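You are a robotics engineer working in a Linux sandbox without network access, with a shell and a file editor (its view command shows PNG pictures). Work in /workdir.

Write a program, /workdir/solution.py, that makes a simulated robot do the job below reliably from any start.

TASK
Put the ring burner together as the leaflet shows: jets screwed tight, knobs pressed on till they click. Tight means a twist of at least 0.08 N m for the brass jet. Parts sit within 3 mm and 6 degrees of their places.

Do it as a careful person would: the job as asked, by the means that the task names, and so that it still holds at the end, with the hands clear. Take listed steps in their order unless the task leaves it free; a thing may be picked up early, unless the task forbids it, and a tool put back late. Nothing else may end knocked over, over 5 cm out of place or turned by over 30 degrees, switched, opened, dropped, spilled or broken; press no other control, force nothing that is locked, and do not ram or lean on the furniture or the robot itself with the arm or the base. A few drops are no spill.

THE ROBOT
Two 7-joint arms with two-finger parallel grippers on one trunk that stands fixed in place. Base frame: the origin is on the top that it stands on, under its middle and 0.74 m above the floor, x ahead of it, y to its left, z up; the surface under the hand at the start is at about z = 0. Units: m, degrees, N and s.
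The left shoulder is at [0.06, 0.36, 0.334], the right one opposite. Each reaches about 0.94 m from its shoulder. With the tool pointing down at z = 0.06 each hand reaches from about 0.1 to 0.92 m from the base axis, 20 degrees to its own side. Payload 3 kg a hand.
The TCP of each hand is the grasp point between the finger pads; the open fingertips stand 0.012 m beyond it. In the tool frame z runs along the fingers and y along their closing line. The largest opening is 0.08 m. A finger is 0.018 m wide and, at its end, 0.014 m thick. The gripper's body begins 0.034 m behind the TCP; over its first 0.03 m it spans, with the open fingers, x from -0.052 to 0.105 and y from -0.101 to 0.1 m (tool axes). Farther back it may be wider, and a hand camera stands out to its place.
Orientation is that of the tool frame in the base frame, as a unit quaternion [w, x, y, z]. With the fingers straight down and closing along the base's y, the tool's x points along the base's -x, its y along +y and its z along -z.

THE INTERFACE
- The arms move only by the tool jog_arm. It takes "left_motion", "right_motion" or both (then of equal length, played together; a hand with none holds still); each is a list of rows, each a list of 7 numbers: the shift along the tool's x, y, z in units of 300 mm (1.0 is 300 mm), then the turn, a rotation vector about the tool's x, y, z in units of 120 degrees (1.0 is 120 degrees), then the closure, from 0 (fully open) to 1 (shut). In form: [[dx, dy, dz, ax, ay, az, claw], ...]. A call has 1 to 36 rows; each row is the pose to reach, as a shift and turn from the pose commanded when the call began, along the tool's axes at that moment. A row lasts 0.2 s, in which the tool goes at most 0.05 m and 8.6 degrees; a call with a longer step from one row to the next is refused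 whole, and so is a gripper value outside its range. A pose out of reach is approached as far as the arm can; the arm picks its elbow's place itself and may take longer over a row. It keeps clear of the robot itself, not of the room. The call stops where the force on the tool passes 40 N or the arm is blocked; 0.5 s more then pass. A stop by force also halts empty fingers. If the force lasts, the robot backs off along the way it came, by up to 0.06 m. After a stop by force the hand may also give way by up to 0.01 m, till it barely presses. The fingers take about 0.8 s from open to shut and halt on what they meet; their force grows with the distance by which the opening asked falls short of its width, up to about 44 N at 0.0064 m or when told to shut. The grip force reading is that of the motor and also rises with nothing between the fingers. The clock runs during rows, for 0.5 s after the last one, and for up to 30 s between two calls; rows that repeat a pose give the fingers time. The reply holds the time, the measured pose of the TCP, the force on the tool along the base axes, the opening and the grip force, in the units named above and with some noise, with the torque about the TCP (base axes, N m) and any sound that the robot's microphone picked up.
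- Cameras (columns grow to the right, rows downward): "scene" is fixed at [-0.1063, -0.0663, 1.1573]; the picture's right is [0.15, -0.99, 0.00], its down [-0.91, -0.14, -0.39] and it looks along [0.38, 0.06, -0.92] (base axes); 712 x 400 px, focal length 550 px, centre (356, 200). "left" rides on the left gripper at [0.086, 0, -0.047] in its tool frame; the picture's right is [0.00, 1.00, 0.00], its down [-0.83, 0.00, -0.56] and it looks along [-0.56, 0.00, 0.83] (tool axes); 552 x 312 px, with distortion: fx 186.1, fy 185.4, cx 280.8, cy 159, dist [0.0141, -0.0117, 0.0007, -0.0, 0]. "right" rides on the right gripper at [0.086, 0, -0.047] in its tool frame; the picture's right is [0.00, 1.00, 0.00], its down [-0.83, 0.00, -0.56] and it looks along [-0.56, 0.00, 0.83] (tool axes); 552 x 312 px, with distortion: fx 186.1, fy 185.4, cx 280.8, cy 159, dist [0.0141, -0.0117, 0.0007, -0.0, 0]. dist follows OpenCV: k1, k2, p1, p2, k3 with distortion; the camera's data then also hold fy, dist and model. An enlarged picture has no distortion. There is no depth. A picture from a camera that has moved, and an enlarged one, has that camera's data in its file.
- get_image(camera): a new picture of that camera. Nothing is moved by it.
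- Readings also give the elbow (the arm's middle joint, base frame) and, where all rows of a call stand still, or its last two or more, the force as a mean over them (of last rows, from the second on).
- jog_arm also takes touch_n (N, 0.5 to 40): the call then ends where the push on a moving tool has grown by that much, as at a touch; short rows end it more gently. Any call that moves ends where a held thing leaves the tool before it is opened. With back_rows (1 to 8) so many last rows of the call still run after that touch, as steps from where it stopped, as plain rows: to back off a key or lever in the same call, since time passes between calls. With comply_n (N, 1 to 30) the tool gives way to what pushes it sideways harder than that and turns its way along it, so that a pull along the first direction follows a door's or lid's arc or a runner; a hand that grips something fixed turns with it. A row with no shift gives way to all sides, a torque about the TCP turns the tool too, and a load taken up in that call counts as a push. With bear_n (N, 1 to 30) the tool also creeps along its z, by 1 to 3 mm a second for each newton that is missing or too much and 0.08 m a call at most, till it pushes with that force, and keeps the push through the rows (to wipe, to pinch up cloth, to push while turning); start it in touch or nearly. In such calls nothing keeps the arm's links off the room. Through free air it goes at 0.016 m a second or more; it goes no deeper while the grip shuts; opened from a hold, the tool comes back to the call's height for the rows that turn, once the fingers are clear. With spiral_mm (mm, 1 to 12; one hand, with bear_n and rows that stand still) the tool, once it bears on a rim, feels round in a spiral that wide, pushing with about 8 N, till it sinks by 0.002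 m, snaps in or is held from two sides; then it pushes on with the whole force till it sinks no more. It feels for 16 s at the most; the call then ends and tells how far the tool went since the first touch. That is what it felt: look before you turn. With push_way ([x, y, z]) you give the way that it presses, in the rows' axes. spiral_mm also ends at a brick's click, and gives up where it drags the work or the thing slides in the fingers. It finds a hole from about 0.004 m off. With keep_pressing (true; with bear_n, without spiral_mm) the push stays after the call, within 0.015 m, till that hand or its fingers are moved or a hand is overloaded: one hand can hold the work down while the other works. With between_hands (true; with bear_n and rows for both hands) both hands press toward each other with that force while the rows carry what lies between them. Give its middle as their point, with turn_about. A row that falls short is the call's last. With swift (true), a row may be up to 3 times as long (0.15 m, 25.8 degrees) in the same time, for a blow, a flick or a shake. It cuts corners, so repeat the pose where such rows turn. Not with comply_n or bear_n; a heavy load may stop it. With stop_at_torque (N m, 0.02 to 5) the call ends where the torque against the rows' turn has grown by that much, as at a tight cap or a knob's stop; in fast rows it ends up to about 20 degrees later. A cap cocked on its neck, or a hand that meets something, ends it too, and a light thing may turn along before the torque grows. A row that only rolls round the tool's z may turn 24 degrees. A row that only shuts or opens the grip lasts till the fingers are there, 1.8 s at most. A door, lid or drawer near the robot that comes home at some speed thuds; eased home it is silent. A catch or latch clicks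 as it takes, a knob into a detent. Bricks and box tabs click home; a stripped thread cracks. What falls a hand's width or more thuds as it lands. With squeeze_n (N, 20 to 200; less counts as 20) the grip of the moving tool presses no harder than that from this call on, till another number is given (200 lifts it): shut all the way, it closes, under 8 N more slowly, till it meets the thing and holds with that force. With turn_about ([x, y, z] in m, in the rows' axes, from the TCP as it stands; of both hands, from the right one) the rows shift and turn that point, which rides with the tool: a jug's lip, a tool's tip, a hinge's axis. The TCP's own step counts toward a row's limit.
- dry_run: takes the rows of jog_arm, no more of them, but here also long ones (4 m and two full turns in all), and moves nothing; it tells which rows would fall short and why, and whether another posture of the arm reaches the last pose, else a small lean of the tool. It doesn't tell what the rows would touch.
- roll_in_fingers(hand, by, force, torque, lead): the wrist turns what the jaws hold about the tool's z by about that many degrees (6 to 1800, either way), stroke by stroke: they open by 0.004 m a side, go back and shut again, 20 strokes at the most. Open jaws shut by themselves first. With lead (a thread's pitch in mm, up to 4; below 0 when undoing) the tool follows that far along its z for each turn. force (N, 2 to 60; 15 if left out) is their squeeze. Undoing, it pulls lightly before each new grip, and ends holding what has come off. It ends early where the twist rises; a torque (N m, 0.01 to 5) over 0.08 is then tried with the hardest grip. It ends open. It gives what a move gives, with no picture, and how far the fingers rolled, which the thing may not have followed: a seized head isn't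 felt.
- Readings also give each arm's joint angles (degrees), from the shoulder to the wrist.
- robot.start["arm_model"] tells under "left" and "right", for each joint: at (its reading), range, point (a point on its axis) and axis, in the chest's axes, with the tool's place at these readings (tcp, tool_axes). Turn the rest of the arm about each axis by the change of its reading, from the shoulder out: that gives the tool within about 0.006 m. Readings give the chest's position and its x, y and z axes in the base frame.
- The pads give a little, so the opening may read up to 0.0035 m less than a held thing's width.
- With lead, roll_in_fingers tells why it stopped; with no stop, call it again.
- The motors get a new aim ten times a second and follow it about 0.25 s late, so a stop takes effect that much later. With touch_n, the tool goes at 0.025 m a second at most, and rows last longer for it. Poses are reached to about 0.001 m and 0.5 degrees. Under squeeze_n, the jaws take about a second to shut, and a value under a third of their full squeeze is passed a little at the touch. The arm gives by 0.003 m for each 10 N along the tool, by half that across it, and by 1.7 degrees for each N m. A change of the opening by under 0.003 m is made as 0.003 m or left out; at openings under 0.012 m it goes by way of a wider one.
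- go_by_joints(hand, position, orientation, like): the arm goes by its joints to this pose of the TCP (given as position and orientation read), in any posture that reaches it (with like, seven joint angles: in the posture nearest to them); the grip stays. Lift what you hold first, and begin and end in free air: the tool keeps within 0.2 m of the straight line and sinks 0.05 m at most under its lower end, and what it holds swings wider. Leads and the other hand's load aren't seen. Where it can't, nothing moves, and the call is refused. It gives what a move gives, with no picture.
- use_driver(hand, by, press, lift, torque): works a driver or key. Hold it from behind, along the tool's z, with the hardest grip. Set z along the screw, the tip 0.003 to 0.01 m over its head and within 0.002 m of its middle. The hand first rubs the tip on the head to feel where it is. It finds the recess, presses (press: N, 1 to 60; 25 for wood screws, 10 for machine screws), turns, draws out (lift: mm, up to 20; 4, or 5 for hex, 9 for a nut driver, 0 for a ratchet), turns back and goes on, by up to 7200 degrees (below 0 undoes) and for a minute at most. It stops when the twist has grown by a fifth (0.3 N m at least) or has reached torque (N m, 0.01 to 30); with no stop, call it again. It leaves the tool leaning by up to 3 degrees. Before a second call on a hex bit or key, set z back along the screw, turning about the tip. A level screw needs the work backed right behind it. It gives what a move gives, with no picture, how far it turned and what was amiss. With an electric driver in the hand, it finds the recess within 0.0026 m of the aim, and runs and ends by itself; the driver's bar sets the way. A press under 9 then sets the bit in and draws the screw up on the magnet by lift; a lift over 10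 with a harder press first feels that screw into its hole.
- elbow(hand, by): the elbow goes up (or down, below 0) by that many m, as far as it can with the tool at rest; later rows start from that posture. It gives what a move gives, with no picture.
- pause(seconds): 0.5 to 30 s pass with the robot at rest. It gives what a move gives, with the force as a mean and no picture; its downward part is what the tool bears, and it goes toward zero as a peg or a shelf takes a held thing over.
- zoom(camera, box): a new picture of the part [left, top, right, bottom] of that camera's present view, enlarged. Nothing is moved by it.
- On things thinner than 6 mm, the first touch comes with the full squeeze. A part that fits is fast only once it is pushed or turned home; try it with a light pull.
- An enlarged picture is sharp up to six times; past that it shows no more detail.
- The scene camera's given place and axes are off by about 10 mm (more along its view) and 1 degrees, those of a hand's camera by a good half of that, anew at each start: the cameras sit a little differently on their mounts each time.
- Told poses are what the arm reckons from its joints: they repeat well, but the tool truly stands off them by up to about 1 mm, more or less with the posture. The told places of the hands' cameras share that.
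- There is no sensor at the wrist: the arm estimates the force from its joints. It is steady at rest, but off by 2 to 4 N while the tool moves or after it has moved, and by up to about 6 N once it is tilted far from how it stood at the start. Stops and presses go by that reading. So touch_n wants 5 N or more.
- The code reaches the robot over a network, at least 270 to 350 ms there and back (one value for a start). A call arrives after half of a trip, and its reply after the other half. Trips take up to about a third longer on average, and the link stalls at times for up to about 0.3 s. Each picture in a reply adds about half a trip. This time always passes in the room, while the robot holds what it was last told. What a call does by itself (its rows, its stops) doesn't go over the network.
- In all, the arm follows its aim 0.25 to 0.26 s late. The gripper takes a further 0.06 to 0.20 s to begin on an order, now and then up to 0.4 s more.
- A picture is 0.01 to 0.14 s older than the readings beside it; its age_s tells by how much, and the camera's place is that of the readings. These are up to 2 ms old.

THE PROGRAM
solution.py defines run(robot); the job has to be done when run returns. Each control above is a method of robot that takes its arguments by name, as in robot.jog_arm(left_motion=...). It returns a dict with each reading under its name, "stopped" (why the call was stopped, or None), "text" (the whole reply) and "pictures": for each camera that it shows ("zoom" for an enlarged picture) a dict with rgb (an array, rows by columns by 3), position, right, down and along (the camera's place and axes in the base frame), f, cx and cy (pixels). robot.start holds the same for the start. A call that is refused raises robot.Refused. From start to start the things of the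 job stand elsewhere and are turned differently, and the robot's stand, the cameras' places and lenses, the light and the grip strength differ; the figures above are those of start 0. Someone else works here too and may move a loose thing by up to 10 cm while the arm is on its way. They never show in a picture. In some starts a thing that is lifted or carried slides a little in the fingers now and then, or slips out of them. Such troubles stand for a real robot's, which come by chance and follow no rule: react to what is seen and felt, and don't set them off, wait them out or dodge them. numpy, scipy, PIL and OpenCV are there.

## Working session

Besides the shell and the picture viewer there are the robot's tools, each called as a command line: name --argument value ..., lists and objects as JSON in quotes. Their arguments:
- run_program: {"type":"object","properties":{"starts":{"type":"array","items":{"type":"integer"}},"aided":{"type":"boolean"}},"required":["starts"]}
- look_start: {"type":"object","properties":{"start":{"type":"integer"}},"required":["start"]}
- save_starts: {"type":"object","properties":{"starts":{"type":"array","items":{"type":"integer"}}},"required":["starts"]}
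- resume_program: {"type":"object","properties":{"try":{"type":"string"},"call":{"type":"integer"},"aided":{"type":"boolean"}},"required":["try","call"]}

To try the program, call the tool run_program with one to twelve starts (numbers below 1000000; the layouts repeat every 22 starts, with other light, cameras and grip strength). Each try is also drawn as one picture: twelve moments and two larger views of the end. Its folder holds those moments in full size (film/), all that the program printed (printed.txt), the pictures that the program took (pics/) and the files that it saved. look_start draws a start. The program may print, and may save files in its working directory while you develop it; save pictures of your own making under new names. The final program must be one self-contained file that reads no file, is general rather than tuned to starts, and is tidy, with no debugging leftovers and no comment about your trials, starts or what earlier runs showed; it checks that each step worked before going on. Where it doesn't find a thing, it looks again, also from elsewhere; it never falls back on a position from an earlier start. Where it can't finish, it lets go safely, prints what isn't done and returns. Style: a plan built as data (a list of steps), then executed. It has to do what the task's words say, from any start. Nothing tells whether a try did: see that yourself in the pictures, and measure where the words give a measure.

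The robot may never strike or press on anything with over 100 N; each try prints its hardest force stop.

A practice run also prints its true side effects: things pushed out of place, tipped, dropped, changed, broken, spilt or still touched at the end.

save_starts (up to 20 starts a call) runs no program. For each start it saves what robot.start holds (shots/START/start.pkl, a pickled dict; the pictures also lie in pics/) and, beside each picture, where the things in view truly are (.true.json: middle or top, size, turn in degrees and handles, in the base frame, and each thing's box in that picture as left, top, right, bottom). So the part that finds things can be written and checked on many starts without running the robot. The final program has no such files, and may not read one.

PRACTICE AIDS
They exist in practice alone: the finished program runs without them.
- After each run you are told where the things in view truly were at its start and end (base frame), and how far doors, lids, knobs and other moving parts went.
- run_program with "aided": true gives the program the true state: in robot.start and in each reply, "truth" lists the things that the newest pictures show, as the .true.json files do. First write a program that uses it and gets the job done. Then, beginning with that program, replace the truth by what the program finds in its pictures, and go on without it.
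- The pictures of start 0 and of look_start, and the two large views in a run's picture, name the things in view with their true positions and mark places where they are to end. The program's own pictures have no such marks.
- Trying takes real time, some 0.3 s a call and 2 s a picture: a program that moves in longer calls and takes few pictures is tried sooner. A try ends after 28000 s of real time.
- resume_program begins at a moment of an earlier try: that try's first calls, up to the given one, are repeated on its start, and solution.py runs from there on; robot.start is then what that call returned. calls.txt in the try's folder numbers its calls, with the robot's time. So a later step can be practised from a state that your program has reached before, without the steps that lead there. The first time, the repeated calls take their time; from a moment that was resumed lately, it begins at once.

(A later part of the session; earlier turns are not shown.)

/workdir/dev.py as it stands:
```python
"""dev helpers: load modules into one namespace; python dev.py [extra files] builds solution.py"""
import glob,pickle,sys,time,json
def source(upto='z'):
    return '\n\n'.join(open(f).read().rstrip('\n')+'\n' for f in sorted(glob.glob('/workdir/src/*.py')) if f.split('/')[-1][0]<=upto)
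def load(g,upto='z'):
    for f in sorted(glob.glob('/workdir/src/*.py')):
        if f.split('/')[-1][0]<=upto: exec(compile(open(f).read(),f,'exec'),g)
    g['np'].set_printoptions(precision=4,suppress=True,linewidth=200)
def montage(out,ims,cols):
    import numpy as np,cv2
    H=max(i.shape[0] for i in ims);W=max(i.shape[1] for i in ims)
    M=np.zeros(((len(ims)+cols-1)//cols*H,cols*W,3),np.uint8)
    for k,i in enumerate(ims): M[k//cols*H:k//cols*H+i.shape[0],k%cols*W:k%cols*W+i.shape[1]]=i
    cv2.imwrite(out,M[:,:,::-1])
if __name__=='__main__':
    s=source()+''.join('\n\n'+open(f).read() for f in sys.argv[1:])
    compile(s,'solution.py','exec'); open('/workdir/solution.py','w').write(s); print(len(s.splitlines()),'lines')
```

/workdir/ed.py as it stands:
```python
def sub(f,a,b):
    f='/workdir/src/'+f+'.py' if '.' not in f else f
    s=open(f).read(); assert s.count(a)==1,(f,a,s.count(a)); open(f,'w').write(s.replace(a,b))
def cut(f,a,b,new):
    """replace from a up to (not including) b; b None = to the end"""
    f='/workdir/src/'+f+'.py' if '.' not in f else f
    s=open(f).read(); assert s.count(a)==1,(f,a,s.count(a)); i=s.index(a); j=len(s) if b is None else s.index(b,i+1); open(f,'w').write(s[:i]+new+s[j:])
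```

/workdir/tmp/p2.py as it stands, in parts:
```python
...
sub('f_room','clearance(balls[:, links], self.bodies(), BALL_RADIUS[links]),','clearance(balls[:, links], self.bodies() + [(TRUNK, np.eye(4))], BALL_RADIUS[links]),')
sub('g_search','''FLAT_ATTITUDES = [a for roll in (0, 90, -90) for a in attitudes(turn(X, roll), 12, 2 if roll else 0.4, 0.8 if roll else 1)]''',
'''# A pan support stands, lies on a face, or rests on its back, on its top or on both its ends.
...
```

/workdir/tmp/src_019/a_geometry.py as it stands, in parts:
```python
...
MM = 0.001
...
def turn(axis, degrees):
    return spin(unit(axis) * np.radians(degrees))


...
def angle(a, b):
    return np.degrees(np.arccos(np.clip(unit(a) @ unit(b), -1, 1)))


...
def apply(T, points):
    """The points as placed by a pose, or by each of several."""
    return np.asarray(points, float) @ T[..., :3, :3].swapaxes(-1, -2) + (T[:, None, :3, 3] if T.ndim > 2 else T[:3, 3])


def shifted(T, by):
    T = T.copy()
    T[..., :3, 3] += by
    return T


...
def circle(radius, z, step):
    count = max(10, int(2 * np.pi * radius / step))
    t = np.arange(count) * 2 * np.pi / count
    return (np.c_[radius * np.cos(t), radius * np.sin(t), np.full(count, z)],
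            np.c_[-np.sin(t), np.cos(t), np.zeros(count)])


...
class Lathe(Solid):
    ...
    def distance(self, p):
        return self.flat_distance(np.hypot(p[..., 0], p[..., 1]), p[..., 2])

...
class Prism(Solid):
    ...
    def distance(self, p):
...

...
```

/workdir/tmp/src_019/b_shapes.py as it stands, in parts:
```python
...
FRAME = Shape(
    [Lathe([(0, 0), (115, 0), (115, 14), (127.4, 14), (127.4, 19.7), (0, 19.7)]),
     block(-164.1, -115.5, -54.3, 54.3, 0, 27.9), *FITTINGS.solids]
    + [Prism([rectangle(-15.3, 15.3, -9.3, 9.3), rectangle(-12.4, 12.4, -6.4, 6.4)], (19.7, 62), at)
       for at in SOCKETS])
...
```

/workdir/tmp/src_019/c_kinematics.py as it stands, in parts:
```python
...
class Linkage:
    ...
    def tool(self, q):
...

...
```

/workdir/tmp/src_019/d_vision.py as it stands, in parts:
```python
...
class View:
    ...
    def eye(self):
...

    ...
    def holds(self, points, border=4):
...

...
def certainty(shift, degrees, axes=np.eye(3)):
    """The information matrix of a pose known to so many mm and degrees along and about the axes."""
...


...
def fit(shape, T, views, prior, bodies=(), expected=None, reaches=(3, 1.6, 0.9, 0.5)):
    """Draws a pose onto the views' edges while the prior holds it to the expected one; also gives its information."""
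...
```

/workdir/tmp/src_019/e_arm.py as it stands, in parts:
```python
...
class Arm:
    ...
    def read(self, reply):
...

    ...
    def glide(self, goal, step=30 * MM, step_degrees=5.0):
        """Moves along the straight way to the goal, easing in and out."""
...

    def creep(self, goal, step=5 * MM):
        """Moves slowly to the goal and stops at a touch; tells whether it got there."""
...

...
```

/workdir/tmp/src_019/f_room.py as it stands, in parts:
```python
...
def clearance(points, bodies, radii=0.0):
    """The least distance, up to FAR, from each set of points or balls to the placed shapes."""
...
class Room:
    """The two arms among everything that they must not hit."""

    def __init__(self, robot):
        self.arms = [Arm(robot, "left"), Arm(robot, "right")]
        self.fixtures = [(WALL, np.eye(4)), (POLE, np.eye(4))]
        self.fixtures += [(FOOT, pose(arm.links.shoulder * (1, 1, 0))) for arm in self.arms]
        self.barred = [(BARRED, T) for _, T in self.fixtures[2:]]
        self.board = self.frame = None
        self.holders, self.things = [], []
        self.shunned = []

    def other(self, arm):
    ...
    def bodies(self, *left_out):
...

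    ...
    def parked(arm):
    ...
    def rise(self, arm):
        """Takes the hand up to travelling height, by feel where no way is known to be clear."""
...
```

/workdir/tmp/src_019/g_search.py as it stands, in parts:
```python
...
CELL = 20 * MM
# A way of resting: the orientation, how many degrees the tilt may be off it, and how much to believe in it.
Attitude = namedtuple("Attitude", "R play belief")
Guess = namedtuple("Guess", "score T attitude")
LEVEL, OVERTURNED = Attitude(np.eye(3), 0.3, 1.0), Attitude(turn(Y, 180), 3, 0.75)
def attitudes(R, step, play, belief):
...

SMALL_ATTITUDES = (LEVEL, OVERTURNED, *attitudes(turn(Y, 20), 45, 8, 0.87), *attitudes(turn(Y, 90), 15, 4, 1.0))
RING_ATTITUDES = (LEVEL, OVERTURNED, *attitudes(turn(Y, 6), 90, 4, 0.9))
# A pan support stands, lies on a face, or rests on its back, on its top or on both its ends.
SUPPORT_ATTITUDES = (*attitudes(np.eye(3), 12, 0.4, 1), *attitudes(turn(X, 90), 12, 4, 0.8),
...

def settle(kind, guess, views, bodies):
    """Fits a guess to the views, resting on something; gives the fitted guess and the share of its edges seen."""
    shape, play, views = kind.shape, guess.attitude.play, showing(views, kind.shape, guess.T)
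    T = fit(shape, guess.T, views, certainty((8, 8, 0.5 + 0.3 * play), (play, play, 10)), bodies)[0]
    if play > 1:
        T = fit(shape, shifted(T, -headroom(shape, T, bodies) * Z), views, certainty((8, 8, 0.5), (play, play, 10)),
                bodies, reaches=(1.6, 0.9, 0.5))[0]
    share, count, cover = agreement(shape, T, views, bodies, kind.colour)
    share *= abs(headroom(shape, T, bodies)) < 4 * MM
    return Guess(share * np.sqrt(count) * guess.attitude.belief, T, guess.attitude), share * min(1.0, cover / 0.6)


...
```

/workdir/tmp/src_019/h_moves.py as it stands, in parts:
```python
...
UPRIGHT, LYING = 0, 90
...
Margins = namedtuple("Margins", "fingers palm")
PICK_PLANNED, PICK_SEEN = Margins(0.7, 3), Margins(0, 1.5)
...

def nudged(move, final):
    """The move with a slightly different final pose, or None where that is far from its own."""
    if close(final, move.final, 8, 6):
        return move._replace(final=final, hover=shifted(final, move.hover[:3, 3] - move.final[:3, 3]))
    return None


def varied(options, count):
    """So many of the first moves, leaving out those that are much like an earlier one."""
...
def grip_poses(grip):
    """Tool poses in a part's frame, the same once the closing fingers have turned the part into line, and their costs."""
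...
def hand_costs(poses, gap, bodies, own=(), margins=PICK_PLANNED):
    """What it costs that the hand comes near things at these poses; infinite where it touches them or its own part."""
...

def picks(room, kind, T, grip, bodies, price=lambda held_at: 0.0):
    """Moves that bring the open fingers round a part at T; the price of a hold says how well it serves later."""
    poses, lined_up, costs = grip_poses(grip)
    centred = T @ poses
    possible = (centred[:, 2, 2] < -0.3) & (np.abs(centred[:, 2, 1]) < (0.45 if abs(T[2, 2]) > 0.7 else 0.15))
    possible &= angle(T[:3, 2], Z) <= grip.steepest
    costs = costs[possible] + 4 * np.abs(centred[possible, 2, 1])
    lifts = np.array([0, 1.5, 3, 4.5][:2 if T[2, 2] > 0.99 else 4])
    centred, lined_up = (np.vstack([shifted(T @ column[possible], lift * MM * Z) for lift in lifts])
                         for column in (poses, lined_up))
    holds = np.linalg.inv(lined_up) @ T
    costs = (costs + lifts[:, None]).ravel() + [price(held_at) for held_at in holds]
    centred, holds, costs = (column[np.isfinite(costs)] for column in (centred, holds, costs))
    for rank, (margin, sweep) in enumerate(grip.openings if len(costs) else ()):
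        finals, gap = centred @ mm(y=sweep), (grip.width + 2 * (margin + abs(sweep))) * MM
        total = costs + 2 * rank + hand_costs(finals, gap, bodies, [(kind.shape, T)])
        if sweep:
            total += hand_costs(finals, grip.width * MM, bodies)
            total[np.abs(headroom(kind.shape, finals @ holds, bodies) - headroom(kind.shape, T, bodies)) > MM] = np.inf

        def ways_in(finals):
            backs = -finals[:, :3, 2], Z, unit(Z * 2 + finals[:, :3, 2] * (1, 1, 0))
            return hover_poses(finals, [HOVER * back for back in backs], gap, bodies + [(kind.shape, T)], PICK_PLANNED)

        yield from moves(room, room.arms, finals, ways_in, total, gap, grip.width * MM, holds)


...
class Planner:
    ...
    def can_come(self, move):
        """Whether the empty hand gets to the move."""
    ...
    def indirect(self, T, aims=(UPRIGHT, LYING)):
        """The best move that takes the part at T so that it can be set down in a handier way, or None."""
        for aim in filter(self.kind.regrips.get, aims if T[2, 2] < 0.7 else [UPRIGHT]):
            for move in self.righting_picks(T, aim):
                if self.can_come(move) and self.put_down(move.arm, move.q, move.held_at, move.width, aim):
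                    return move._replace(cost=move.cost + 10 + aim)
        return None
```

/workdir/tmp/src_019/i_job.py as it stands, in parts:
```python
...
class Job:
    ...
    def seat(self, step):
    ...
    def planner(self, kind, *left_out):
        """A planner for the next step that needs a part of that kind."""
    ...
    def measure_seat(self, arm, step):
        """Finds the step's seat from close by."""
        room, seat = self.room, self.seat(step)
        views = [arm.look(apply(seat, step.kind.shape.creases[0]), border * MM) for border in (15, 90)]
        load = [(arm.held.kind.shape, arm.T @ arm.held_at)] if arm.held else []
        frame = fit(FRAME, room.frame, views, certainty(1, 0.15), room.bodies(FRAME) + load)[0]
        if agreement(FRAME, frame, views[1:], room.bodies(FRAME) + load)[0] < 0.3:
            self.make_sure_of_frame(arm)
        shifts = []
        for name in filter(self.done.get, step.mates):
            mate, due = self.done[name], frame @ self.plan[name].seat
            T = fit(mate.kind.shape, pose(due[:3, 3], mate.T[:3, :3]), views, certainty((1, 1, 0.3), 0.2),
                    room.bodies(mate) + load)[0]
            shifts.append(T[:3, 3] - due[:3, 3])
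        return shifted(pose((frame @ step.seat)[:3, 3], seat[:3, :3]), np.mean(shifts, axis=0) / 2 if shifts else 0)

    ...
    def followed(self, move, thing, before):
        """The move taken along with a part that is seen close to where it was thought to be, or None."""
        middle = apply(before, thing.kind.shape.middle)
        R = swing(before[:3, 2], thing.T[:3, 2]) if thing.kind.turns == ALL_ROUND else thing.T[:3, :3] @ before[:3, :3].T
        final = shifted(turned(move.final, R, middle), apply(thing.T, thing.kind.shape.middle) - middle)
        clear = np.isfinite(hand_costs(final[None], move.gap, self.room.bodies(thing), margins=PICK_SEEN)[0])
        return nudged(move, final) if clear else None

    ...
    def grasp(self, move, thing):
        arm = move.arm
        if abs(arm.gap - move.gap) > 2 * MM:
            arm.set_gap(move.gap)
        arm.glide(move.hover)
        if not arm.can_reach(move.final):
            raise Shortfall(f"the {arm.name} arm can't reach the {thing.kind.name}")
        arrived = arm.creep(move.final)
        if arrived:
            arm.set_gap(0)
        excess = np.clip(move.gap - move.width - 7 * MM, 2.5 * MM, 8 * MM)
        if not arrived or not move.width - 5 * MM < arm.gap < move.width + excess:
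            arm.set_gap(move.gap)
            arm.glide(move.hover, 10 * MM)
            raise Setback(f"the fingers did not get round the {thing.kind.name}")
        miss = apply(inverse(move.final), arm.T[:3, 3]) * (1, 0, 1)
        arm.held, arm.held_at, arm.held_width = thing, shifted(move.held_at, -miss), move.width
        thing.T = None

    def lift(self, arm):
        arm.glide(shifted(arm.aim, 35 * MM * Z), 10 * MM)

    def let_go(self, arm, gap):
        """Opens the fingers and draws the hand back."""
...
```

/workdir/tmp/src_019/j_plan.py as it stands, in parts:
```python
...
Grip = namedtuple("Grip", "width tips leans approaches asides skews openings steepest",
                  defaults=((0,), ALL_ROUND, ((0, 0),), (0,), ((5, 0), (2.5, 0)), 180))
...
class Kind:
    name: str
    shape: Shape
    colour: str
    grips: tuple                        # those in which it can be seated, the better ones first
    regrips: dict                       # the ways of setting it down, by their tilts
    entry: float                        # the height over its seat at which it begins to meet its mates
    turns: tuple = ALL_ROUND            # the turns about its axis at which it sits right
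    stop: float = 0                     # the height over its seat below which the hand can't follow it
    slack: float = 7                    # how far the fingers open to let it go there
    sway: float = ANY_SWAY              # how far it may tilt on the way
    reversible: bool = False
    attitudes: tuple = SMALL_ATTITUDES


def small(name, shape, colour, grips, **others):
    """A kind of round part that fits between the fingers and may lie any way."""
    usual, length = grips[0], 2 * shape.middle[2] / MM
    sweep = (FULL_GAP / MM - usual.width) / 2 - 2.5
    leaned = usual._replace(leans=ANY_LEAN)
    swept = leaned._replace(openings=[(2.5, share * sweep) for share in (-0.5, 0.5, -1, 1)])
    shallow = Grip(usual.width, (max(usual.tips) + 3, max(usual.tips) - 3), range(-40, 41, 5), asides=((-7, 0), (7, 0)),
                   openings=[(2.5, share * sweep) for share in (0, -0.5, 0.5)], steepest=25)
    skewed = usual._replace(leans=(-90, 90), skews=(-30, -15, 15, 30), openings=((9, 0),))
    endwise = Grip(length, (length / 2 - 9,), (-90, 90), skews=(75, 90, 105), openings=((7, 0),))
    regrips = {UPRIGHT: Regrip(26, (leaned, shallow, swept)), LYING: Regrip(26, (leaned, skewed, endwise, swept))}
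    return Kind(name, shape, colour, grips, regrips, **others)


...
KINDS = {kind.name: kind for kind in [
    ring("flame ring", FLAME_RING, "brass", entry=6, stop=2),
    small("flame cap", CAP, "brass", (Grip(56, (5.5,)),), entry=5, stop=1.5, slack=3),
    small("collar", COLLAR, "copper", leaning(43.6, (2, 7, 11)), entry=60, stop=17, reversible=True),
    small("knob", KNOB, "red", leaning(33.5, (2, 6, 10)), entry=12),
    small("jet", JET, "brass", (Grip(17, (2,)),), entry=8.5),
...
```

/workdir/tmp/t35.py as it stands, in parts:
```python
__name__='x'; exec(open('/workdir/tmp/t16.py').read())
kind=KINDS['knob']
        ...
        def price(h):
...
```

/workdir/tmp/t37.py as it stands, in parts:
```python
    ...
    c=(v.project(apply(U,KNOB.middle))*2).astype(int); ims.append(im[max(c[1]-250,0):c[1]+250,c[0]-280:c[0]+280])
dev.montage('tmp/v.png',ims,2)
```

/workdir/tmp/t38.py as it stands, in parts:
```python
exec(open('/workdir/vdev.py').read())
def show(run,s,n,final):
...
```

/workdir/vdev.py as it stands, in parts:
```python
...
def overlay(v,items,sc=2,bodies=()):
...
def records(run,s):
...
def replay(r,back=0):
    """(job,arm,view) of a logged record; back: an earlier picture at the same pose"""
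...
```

```bash
cd /workdir && for f in runs/018_start*/log.txt runs/019_start*/log.txt; do echo -n "$(echo $f | sed 's/runs.//; s/.log.txt//') "; grep "snap" $f | sed "s/.*jog_ \(.\) *[0-9]* *\({'bear_n': \([0-9]*\)[^}]*}\)\? *(\([^)]*\)) \(t[0-9]*\) F \(\[[^]]*\]\).*/\1 b\3 \5 \6/" | tr '\n' '|'; echo; done; W=200 ./sec 019 42 "left knob" 120 | grep -v "follow_fr\|frame moved\|frame share" | tail -n +14
```

```text
018_start22 l b30 t1 [-5, 7, 29]|r b20 t13 [-3, -7, 22]|
018_start23 l b20 t0 [-4, 6, 20]|l b20 t1 [-2, 5, 19]|
018_start24 l b30 t2 [-6, 14, 30]|l b30 t2 [-4, 14, 31]|
018_start25 l b20 t0 [-3, 6, 20]|l b10 t1 [-2, -2, 3]|
018_start26 l b20 t1 [-1, 10, 19]|l b30 t0 [-2, 14, 29]|
018_start27 l b20 t1 [-4, 6, 19]|l b30 t0 [-6, 11, 29]|
018_start28 l b30 t0 [-7, 11, 32]|l b10 t12 [-4, 2, 10]|
018_start29 l b30 t0 [-3, 16, 30]|l b20 t2 [-5, 9, 19]|
018_start30 l b30 t26 [-1, 10, 27]|l b20 t2 [-7, 9, 20]|
018_start31 l b20 t1 [-6, 11, 21]|l b20 t12 [-6, 9, 22]|
018_start32 l b30 t1 [0, 12, 29]|l b30 t1 [0, 6, 31]|
019_start33 l b30 t1 [-6, 12, 28]|l b30 t0 [-7, 15, 31]|
019_start34 l b30 t0 [-4, 16, 32]|l b20 t0 [-8, 7, 20]|
019_start35 l b30 t1 [-3, 12, 30]|l b20 t2 [0, 6, 19]|
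019_start36 l b t15 [-3, 3, 3]|
019_start37 l b30 t15 [-4, 15, 30]|l b30 t2 [-5, 15, 30]|
019_start38 l b20 t13 [-2, 11, 19]|l b20 t1 [-3, 8, 20]|
019_start39 l b30 t2 [-5, 9, 31]|r b20 t0 [-5, -2, 21]|
019_start40 l b20 t0 [-2, 13, 20]|l b30 t1 [-2, 16, 29]|
019_start41 l b20 t2 [1, 6, 19]|l b20 t12 [-5, 2, 21]|
019_start42 l b30 t1 [-2, 8, 30]|r b10 t0 [-3, -2, 10]|
019_start43 l b20 t0 [-4, 9, 21]|r b10 t1 [-4, -4, 12]|
771 1735.5 . jog_ r 1 (142.9 -34.1 15.0) t0 F [1, 0, 0] g32.8
772 1737.5 . jog_ r 6 (143.1 -34.3 49.4) t0 F [0, 0, -1] g32.8
772 1737.5 > bring left knob
773 1739.9 . jog_ r 7 (142.6 -34.1 185.0) t0 F [1, -2, -2] g32.8
774 1741.5 . go_b r (237.6 -1.0 184.4) t0 F [0, 0, -2] g32.8 q62,-10,2,156,1,35,78 off2
775 1743.8 . jog_ r 7 (236.8 -0.6 94.2) t0 F [1, 0, 1] g32.8
776 1743.8 = held (0.3 0.4 14.5) [ -0.1 0. -57.3] 
778 1743.8 = seat off (0.2 -0.1 -0.9)
779 1747.4 . jog_ r 1 (237.0 -1.6 93.5) t0 F [1, 1, 0] g32.8
781 1749.4 . jog_ r 4 (237.0 -1.7 75.0) t0 F [1, 1, 0] g32.8
781 1749.4 > lower left knob
782 1752.9 . jog_ r 13 {'bear_n': 10, 'push_way': [0.0, -0.0, 1.0]} (236.6 -1.0 61.3) t0 F [-3, -2, 10] g32.8 heard: snap
783 1756.0 . jog_ r 11 {'bear_n': 6, 'push_way': [0.0, -0.01, 1.0]} (236.6 -1.0 61.2) t0 F [-3, -2, 8] g32.8
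783 1756.0 > let_go
784 1758.0 . jog_ r 1 (236.6 -1.0 61.2) t0 F [0, 2, 1] g40.6
785 1759.7 . jog_ r 4 (237.1 -1.3 81.5) t0 F [2, 0, -1] g40.6
786 1761.7 . jog_ r 5 (236.7 -1.1 123.2) t0 F [0, 0, -2] g40.6
786 1761.7 > check left knob
788 1761.7 = seat off (3.1 0.6 -7.2)
790 1766.0 . jog_ r 3 (236.5 -2.0 182.6) t0 F [2, 0, -1] g40.6
791 1767.5 . jog_ r 1 (236.6 -1.9 182.3) t0 F [1, 0, -1] g79.8
792 1769.7 . go_b r (170.0 61.0 182.4) t0 F [1, -1, -1] g79.8 q69,-4,7,149,1,35,30 off7
793 1771.0 . jog_ r 2 (170.5 60.2 161.7) t0 F [0, 1, 0] g79.8
795 1774.2 . jog_ r 2 (170.2 60.0 182.5) t0 F [1, 0, -1] g79.8
796 1780.4 . go_b r (215.3 38.0 185.5) t15 F [0, 0, -1] g79.8 q134,1,-65,139,0,55,-186 off8
797 1780.4 ! the left knob does not sit right
797 1780.4 = check (-0.3 -0.1 -0.2) (236.6 -0.9 45.8) t0.7 
797 1780.4 ! the left knob does not sit right
797 1780.4 > fit_part left knob
797 1780.4 = plan left cost 7.8 final (236.5 -0.8 59.8) tilt -1 gap 44 q [-32, 2, -32, 156, 5, 21, -53]
798 1786.3 . go_b r (535.3 -352.0 245.4) t7 F [1, 0, 1] g79.8 q71,-7,-69,134,-8,56,-93 off2
799 1789.6 . go_b r (251.1 -838.4 292.9) t3 F [2, 1, 0] g79.8 q10,-14,-77,128,-14,56,-2 off2
800 1793.1 . go_b l (529.2 356.9 280.2) t6 F [-2, -2, -1] g43.8 q24,-13,-24,142,-3,45,21 off1
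801 1795.9 . go_b l (235.2 -0.4 182.3) t1 F [0, 0, 0] g43.8 q34,-12,31,156,10,34,43 off1
802 1798.0 . jog_ l 6 (236.2 0.3 114.7) t1 F [-1, 0, 0] g43.8
803 1798.0 = spot (236.7 -1.0 46.9) t0.2 
803 1798.0 > grasp
804 1801.8 . jog_ l 1 (236.1 -0.8 115.8) t0 F [0, 0, 1] g43.8
806 1805.2 . jog_ l 11 {'touch_n': 10} (236.9 -0.8 60.6) t0 F [-1, -1, 1] g43.8
807 1807.0 . jog_ l 1 (236.4 -1.1 60.9) t0 F [-1, -1, 2] g32.8
807 1807.0 > lower left knob
808 1809.4 . jog_ l 7 {'bear_n': 10, 'push_way': [0.0, 0.0, 1.0]} (236.4 -1.1 60.9) t0 F [-2, 1, 8] g32.8
809 1812.5 . jog_ l 11 {'bear_n': 6, 'push_way': [0.0, 0.0, 1.0]} (236.4 -1.1 60.9) t0 F [-2, 0, 6] g32.8
809 1812.5 > let_go
810 1814.0 . jog_ l 1 (236.3 -1.1 59.1) t0 F [-1, -1, 1] g43.8
811 1815.8 . jog_ l 4 (236.5 -1.2 81.3) t0 F [-2, 0, -1] g43.8
812 1817.5 . jog_ l 4 (236.5 -1.3 121.0) t0 F [0, 0, 1] g43.8
812 1817.5 > check left knob
814 1817.5 = seat off (-0.7 0.4 -0.7)
815 1817.5 = check (1.0 -0.2 0.1) (237.9 -1.1 46.1) t0.7 
816 1821.5 . jog_ l 4 (236.2 -1.3 182.4) t0 F [-1, 0, 0] g43.8
```

```bash
cd /workdir && grep -h "seat off" runs/018_start*/log.txt runs/019_start*/log.txt | sed 's/.*(//; s/)//' | python -c "
import sys,numpy as np
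a=np.loadtxt(sys.stdin); print(len(a),a.mean(0).round(2),a.std(0).round(2)); d=np.abs(a).max(1); print(np.percentile(np.hypot(a[:,0],a[:,1]),[50,90,99]).round(2),np.percentile(np.abs(a[:,2]),[50,90,99])); print(a[d>2.2])"; grep -h "frame share" runs/019_start*/log.txt | sed 's/.*share //; s/\// /' | python -c "
import sys,numpy as np
a=np.loadtxt(sys.stdin); print(np.percentile(a[:,0],[0,1,5,25,50,90]))"; awk '$1>=786 && $1<=797' runs/019_start42/log.txt | grep -v '\. ' ; python - <<'EOF'
exec(open('/workdir/vdev.py').read())
r=[x for x in records('019',42) if x['n']==788][0]; ims=[]
for b in 1,0:
    job,arm,v=replay(r,b); ims.append(overlay(v,[(FRAME,r['frame'])],1,job.room.bodies(FRAME)))
dev.montage('tmp/v.png',ims,2)
EOF
```

```text
830 [ 0.11 -0.03 -0.2 ] [0.8  0.62 0.5 ]
[0.85 1.5  2.38] [0.3 0.6 1.6]
[[-2.6 -0.4  3.9]
 [ 2.3  0.7 -0.3]
 [-0.3 -1.7 -2.4]
 [-0.2  0.4  2.6]
 [ 0.4  0.2 -2.6]
 [ 2.5 -0.8 -0.7]
 [ 1.8  0.6 -3.6]
 [ 0.3 -2.3 -0.6]
 [-2.7 -0.7 -0.6]
 [ 3.1  0.6 -7.2]]
[0.27   0.2916 0.34   0.44   0.51   0.6   ]
 786 1761.7  > check left knob
 786 1761.7   > measure_seat left knob
 788 1761.7    = frame share 0.32/282
 788 1761.7   = seat off (3.1 0.6 -7.2)
 797 1780.4   ! the left knob does not sit right
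 797 1780.4  = check (-0.3 -0.1 -0.2) (236.6 -0.9 45.8) t0.7 
 797 1780.4  ! the left knob does not sit right
 797 1780.4 > fit_part left knob
 797 1780.4  > taking
 797 1780.4  = plan left cost 7.8 final (236.5 -0.8 59.8) tilt -1 gap 44 q [-32, 2, -32, 156, 5, 21, -53]
```

View /workdir/tmp/v.png

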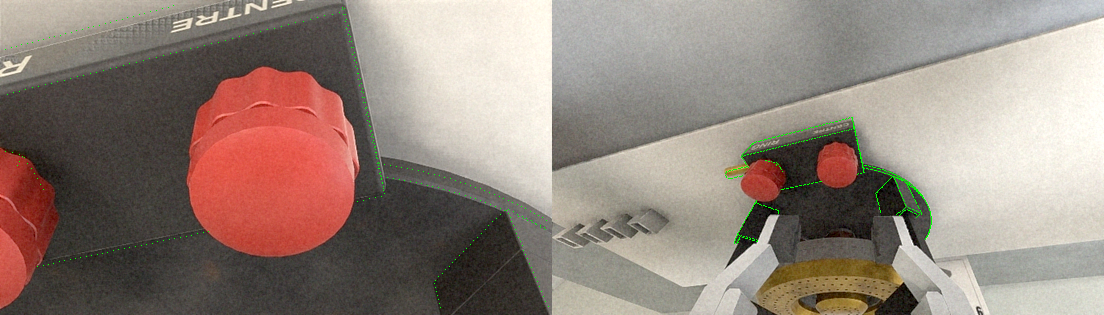

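```bash
cd /workdir && python - <<'EOF'
from ed import *
sub('g_search',"""SMALL_ATTITUDES = (LEVEL, OVERTURNED, *attitudes(turn(Y, 20), 45, 8, 0.87), *attitudes(turn(Y, 90), 15, 4, 1.0))
""","""SMALL_ATTITUDES = (LEVEL, OVERTURNED, *attitudes(turn(Y, 20), 45, 8, 0.92), *attitudes(turn(Y, 44), 45, 8, 0.85),
                   *attitudes(turn(Y, 90), 15, 4, 1.0))
""")
sub('g_search',"""def settle(kind, guess, views, bodies):""","""def overhang(shape, T, bodies):
    \"\"\"How far the middle of a resting pose hangs out beyond the points that carry it.\"\"\"
    skin = apply(T, shape.skin())
    gaps = np.minimum(clearance(skin[:, None], bodies), skin[:, 2])
    feet = skin[gaps < gaps.min() + 1.5 * MM + 0.04 * shape.radius] - apply(T, shape.middle)
    return -(feet @ circle(1, 0, 0.2)[0].T).max(0).min()


def settle(kind, guess, views, bodies):""")
sub('g_search',"""    return Guess(share * np.sqrt(count) * guess.attitude.belief, T, guess.attitude), share * min(1.0, cover / 0.6)""",
"""    belief = guess.attitude.belief * np.interp(overhang(shape, T, bodies), (MM, 5 * MM), (1, 0.65))
    return Guess(share * np.sqrt(count) * belief, T, guess.attitude), share * min(1.0, cover / 0.6)""")
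# measure_seat
sub('i_job',"""        frame = fit(FRAME, room.frame, views, certainty(1, 0.15), room.bodies(FRAME) + load)[0]
""","""        for play in 1, 0.1:
            frame = fit(FRAME, room.frame, views, certainty((1, 1, play), 0.15 * play), room.bodies(FRAME) + load)[0]
            if abs((frame @ step.seat)[2, 3] - seat[2, 3]) < 2 * MM:
                break
""")
sub('i_job',"        arrived = arm.creep(move.final)\n","        arrived = arm.creep(move.final) or arm.creep(move.final)\n")
sub('i_job',"""        arm.glide(shifted(arm.aim, 35 * MM * Z), 10 * MM)
""","""        arm.glide(shifted(arm.aim, 35 * MM * Z), 10 * MM)
        self.room.rise(arm)
""")
sub('h_moves',"aims if T[2, 2] < 0.7 else [UPRIGHT]","aims if T[2, 2] < 0.85 else [UPRIGHT]")
EOF
cat tmp/t10.py; export OMP_NUM_THREADS=1 OPENBLAS_NUM_THREADS=1; python tmp/t36.py 019 43 771,779,857,864 1 | grep -v "from"
```

```text
exec(open('/workdir/vdev.py').read())
NAMES={'mixing tube':'tube','copper air collar':'collar','burner ring':'burner ring','centre burner cup':'cup','brass flame ring':'flame ring','brass flame cap':'flame cap','pan support':'pan support','brass jet':'jet'}
for s in map(int,sys.argv[1:]):
    r,arms,V,tr,Fs=calibrated(s,['survey']); job=Job(r,build_plan()); room=job.room; room.arms=list(arms.values()); room.board=room.frame=blend(*Fs.values(),[.5])[0]
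    t=time.time(); job.sweep=lambda arm,eyes:[v for v in V if v.arm is arm] if eyes in SURVEYS[0] else []
    SURVEYS[1:]=[]; job.take_stock(); res={}; out=[]
    for th in room.things:
        kind=th.kind; T=th.T; res.setdefault(kind.name,[]).append(T)
        tt=[x for x in tr if NAMES.get(x['name'])==kind.name]; m=apply(T,kind.shape.middle); b=min(tt,key=lambda x:np.linalg.norm(m-x['centre']),default=None); a=angle(T[:3,2],Z)
        if kind.name=='pan support' and (abs(T[0,3]-.291)>.004 or a>3): out.append(f'SUPPORT {T[:3,3].round(3)} t{a:.0f}')
        if b and np.linalg.norm(m-b['centre'])<0.03:
            if np.linalg.norm(m-b['centre'])>0.004 or abs(a-b['tilt'])>7: out.append(f"{kind.name} {np.linalg.norm(m-b['centre'])*1000:.1f}mm t{a:.0f}/{b['tilt']}")
        elif kind.name not in('jet','knob') or a>100 or (kind.name=='jet' and 3<a<80): out.append(f"{kind.name} ?{m.round(3)} t{a:.0f}")
    print(s,len(room.things),f'{time.time()-t:.0f}s',' | '.join(out),flush=True)
    pickle.dump(res,open(f'data/found{s}.pkl','wb'))
771 expected [ 0.1784 -0.3896  0.0091] [0.26 0.33 0.91]
True [ 0.1895 -0.3836  0.0119] [-0.68 -0.11  0.72]
779 expected [ 0.1784 -0.3896  0.0091] [0.26 0.33 0.91]
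True [ 0.1905 -0.3844  0.0117] [-0.68 -0.11  0.72]
857 expected [ 0.1784 -0.3896  0.0091] [0.26 0.33 0.91]
True [ 0.1903 -0.3848  0.0117] [-0.67 -0.12  0.74]
864 expected [ 0.1784 -0.3896  0.0091] [0.26 0.33 0.91]
True [ 0.1892 -0.3839  0.0116] [-0.68 -0.1   0.72]
```

```bash
cd /workdir && mkdir -p tmp/found_old && cp data/found*.pkl tmp/found_old/ && export OMP_NUM_THREADS=1 OPENBLAS_NUM_THREADS=1; timeout 570 python tmp/t10.py 0 1 2 3 4 5 6 7 8 9 10 > tmp/o1 2>&1 & timeout 570 python tmp/t10.py 11 12 13 14 15 16 17 18 19 20 21 > tmp/o2 2>&1; wait; cat tmp/o1 tmp/o2; python - <<'EOF'
import pickle,numpy as np
np.set_printoptions(precision=3,suppress=True)
for s in range(22):
    a=pickle.load(open(f'tmp/found_old/found{s}.pkl','rb')); b=pickle.load(open(f'data/found{s}.pkl','rb'))
    for k in b:
        for T in b[k]:
            U=min(a[k],key=lambda U:np.linalg.norm(U[:3,3]-T[:3,3]))
            if np.linalg.norm(U[:3,3]-T[:3,3])>.002 or U[:3,2]@T[:3,2]<.995: print(s,k,U[:3,3],U[:3,2],'->',T[:3,3],T[:3,2])
EOF
```

```text
0 19 67s 
1 19 70s 
2 19 76s 
3 19 75s SUPPORT [ 0.295 -0.401  0.01 ] t1 | pan support 4.6mm t1/0
4 19 65s 
5 19 71s cup 4.0mm t20/12
6 19 72s 
11 19 64s jet 2.2mm t22/0
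12 19 66s 
13 19 66s 
14 19 72s 
15 19 67s jet 6.6mm t30/90
16 19 65s 
17 19 68s 
18 19 75s 
0 collar [0.292 0.412 0.01 ] [-0.002 -0.002  1.   ] -> [0.293 0.407 0.009] [-0.002  0.428  0.904]
11 jet [ 0.389 -0.419  0.01 ] [0. 0. 1.] -> [ 0.394 -0.419  0.013] [-0.369  0.003  0.929]
15 jet [ 0.441 -0.418  0.018] [-0.999  0.028  0.032] -> [ 0.44  -0.418  0.014] [-0.502  0.001  0.865]
16 collar [0.239 0.219 0.018] [ 0.324 -0.028  0.946] -> [0.241 0.219 0.009] [-0.002  0.001  1.   ]
```

```bash
cd /workdir && python - <<'EOF'
from ed import *
cut('g_search',"# A way of resting:","# A pan support stands,",'''# A way of resting: the orientation, how many degrees the tilt may be off it, how much to believe in it,
# and whether it takes something to lean on.
Attitude = namedtuple("Attitude", "R play belief leaning", defaults=(False,))
Guess = namedtuple("Guess", "score T attitude")
LEVEL, OVERTURNED = Attitude(np.eye(3), 0.3, 1.0), Attitude(turn(Y, 180), 3, 0.75)


def attitudes(R, step, *traits):
    return [Attitude(turn(Z, yaw) @ R, *traits) for yaw in range(0, 360, step)]


SMALL_ATTITUDES = (LEVEL, OVERTURNED, *attitudes(turn(Y, 20), 45, 8, 0.92, True),
                   *attitudes(turn(Y, 44), 45, 8, 0.88, True), *attitudes(turn(Y, 90), 15, 4, 1.0))
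RING_ATTITUDES = (LEVEL, OVERTURNED, *attitudes(turn(Y, 6), 90, 4, 0.9, True))
''')
cut('g_search',"def overhang(","def settle(",'''def steadiness(shape, T, bodies, leaning):
    """How believable a rest is: the middle has to be over the points that carry it, and a leaning thing propped up."""
    skin = apply(T, shape.skin())
    gaps = np.minimum(clearance(skin[:, None], bodies), skin[:, 2])
    feet = skin[gaps < gaps.min() + 1.5 * MM + 0.04 * shape.radius] - apply(T, shape.middle)
    overhang = -(feet @ circle(1, 0, 0.2)[0].T).max(0).min()
    return 0.65 if leaning and np.ptp(feet[:, 2]) < 5 * MM else np.interp(overhang, (MM, 5 * MM), (1, 0.65))


''')
sub('g_search',"guess.attitude.belief * np.interp(overhang(shape, T, bodies), (MM, 5 * MM), (1, 0.65))","guess.attitude.belief * steadiness(shape, T, bodies, guess.attitude.leaning)")
EOF
grep -n "steadiness\|overhang" src/*.py; export OMP_NUM_THREADS=1 OPENBLAS_NUM_THREADS=1; (python tmp/t10.py 0 1 2 3 4 5 6 7 8 9 10 > tmp/s1 2>&1 &) ; (python tmp/t10.py 11 15 12 13 14 16 17 18 19 20 21 > tmp/s2 2>&1 &) ; sleep 5; echo started
```

```text
src/g_search.py:84:def steadiness(shape, T, bodies, leaning):
src/g_search.py:89:    overhang = -(feet @ circle(1, 0, 0.2)[0].T).max(0).min()
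src/g_search.py:90:    return 0.65 if leaning and np.ptp(feet[:, 2]) < 5 * MM else np.interp(overhang, (MM, 5 * MM), (1, 0.65))
src/g_search.py:102:    belief = guess.attitude.belief * steadiness(shape, T, bodies, guess.attitude.leaning)
started
```

```bash
cd /workdir && python - <<'EOF'
from ed import *
sub('h_moves','''def picks(room, kind, T, grip, bodies, price=lambda held_at: 0.0):
    """Moves that bring the open fingers round a part at T; the price of a hold says how well it serves later."""
    poses, lined_up, costs = grip_poses(grip)
''','''def slightness(kind, holds):
    """What it costs that the pads reach only a little over the line along which a round part is widest."""
    if not kind.spine:
        return 0.0
    x, _, z = np.moveaxis(apply(holds, np.outer(kind.spine, Z) * MM), -1, 0) / MM
    depth = np.minimum(9 - np.abs(x), 12 - z).max(1)
    return np.where(depth > 2.5, 1.5 * np.maximum(5 - depth, 0), np.inf)


def picks(room, kind, T, grip, bodies, price=lambda held_at: 0.0):
    """Moves that bring the open fingers round a part at T; the price of a hold says how well it serves later."""
    poses, lined_up, costs = grip_poses(grip)
    margins = eased(PICK_PLANNED, room.daring)
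''')
sub('h_moves','''    costs = (costs + lifts[:, None]).ravel() + [price(held_at) for held_at in holds]
''','''    costs = (costs + lifts[:, None]).ravel() + slightness(kind, holds)
    costs[np.isfinite(costs)] += [price(held_at) for held_at in holds[np.isfinite(costs)]]
''')
sub('h_moves',"hand_costs(finals, gap, bodies, [(kind.shape, T)])","hand_costs(finals, gap, bodies, [(kind.shape, T)], margins)")
sub('h_moves',"total += hand_costs(finals, grip.width * MM, bodies)","total += hand_costs(finals, grip.width * MM, bodies, margins=margins)")
sub('h_moves',"bodies + [(kind.shape, T)], PICK_PLANNED)","bodies + [(kind.shape, T)], margins)")
sub('h_moves','''def nudged(move, final):''','''def eased(margins, by):
    return Margins(margins.fingers - by / 2, margins.palm - by)


def nudged(move, final):''')
sub('f_room',"        self.shunned = []\n","        self.shunned, self.daring = [], 0\n")
sub('f_room','''    """The two arms among everything that they must not hit."""''','''    """The two arms among everything that they must not hit.

    Shunned are the moves that went wrong; daring is by how many mm less room will do for a grip in a tight place."""''')
sub('i_job',"""        clear = np.isfinite(hand_costs(final[None], move.gap, self.room.bodies(thing), margins=PICK_SEEN)[0])
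""","""        margins = eased(PICK_SEEN, self.room.daring)
        clear = np.isfinite(hand_costs(final[None], move.gap, self.room.bodies(thing), margins=margins)[0])
""")
sub('j_plan',"""    reversible: bool = False
""","""    spine: tuple = ()                   # the heights at which a round part has its full width
    reversible: bool = False
""")
sub('j_plan',"""    return Kind(name, shape, colour, grips, regrips, **others)
""","""    spine = tuple(z for z in range(int(length) + 1) if shape.distance(np.array([usual.width / 2 - 1.6, 0, z]) * MM) < 0.3 * MM)
    return Kind(name, shape, colour, grips, regrips, spine=spine, **others)
""")
EOF
cat > tmp/t39.py <<'EOF'
__name__='x'; exec(open('/workdir/tmp/t16.py').read())
print({k:(v.spine[0],v.spine[-1],len(v.spine)) for k,v in KINDS.items() if v.spine})
kind=KINDS['knob']
for run,s,n in (('019',36,723),('019',33,612)):
    r=[x for x in records(run,s) if x['n']==n and x['tag']=='spot'][0]; job,arm,v=replay(r); room=job.room
    for a in room.arms: a.q=Room.parked(a); a.T=a.aim=a.links.tool(a.q)
    th=[t for t in room.things if t.kind is kind and np.allclose(t.T,r['pose'])][0]; P=job.planner(kind,th)
    for room.daring in 0,1.5,3:
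      for name,g in dict(lean=kind.regrips[0].grips[0],fine=Grip(33.5,(4,7,10,13,16),range(-40,41,5),asides=((-6,0),(-3,0),(0,0),(3,0),(6,0)),openings=((2.5,0),(2.5,-10),(2.5,10))),swept=kind.regrips[0].grips[2]).items():
        t=time.time(); ms=list(itertools.islice(picks(room,kind,th.T,g,P.bodies),30)); out=[]
        for m in list(varied(ms,3)):
            x,_,z=(apply(m.held_at,np.outer(kind.spine,Z)*MM)/MM).T
            out.append(f'{m.arm.name[0]}{m.cost:.0f} t{angle(m.final[:3,2],-Z):.0f} lean{angle(m.held_at[:3,2],-Z):.0f} g{m.gap*1000:.0f} depth{np.minimum(9-abs(x),12-z).max():.1f} cl{abs(m.final[2,1]):.2f} {P.can_come(m)}')
        print(s,room.daring,name,len(ms),out,f'{time.time()-t:.0f}s',flush=True)
EOF
sleep 420; cat tmp/s1 tmp/s2
```

```text
0 19 83s 
1 19 84s 
2 19 86s 
3 19 78s SUPPORT [ 0.295 -0.401  0.01 ] t1 | pan support 4.6mm t1/0
4 19 73s 
11 19 80s 
15 19 84s 
12 19 77s 
13 19 71s 
14 19 73s 
```

```bash
cd /workdir && ps aux | grep python | head; echo; cat tmp/s1 | tail -30; echo; cat tmp/s2 | tail -30; wc -l src/*.py
```

```text
agent     6662  0.0  0.0   4320  2664 ?        S    07:45   0:00 grep python

0 19 83s 
1 19 84s 
2 19 86s 
3 19 78s SUPPORT [ 0.295 -0.401  0.01 ] t1 | pan support 4.6mm t1/0
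4 19 73s 

11 19 80s 
15 19 84s 
12 19 77s 
13 19 71s 
14 19 73s 
16 19 74s 
   296 src/a_geometry.py
    56 src/b_shapes.py
   122 src/c_kinematics.py
   282 src/d_vision.py
   134 src/e_arm.py
   261 src/f_room.py
   157 src/g_search.py
   306 src/h_moves.py
   477 src/i_job.py
   105 src/j_plan.py
  2196 total
```

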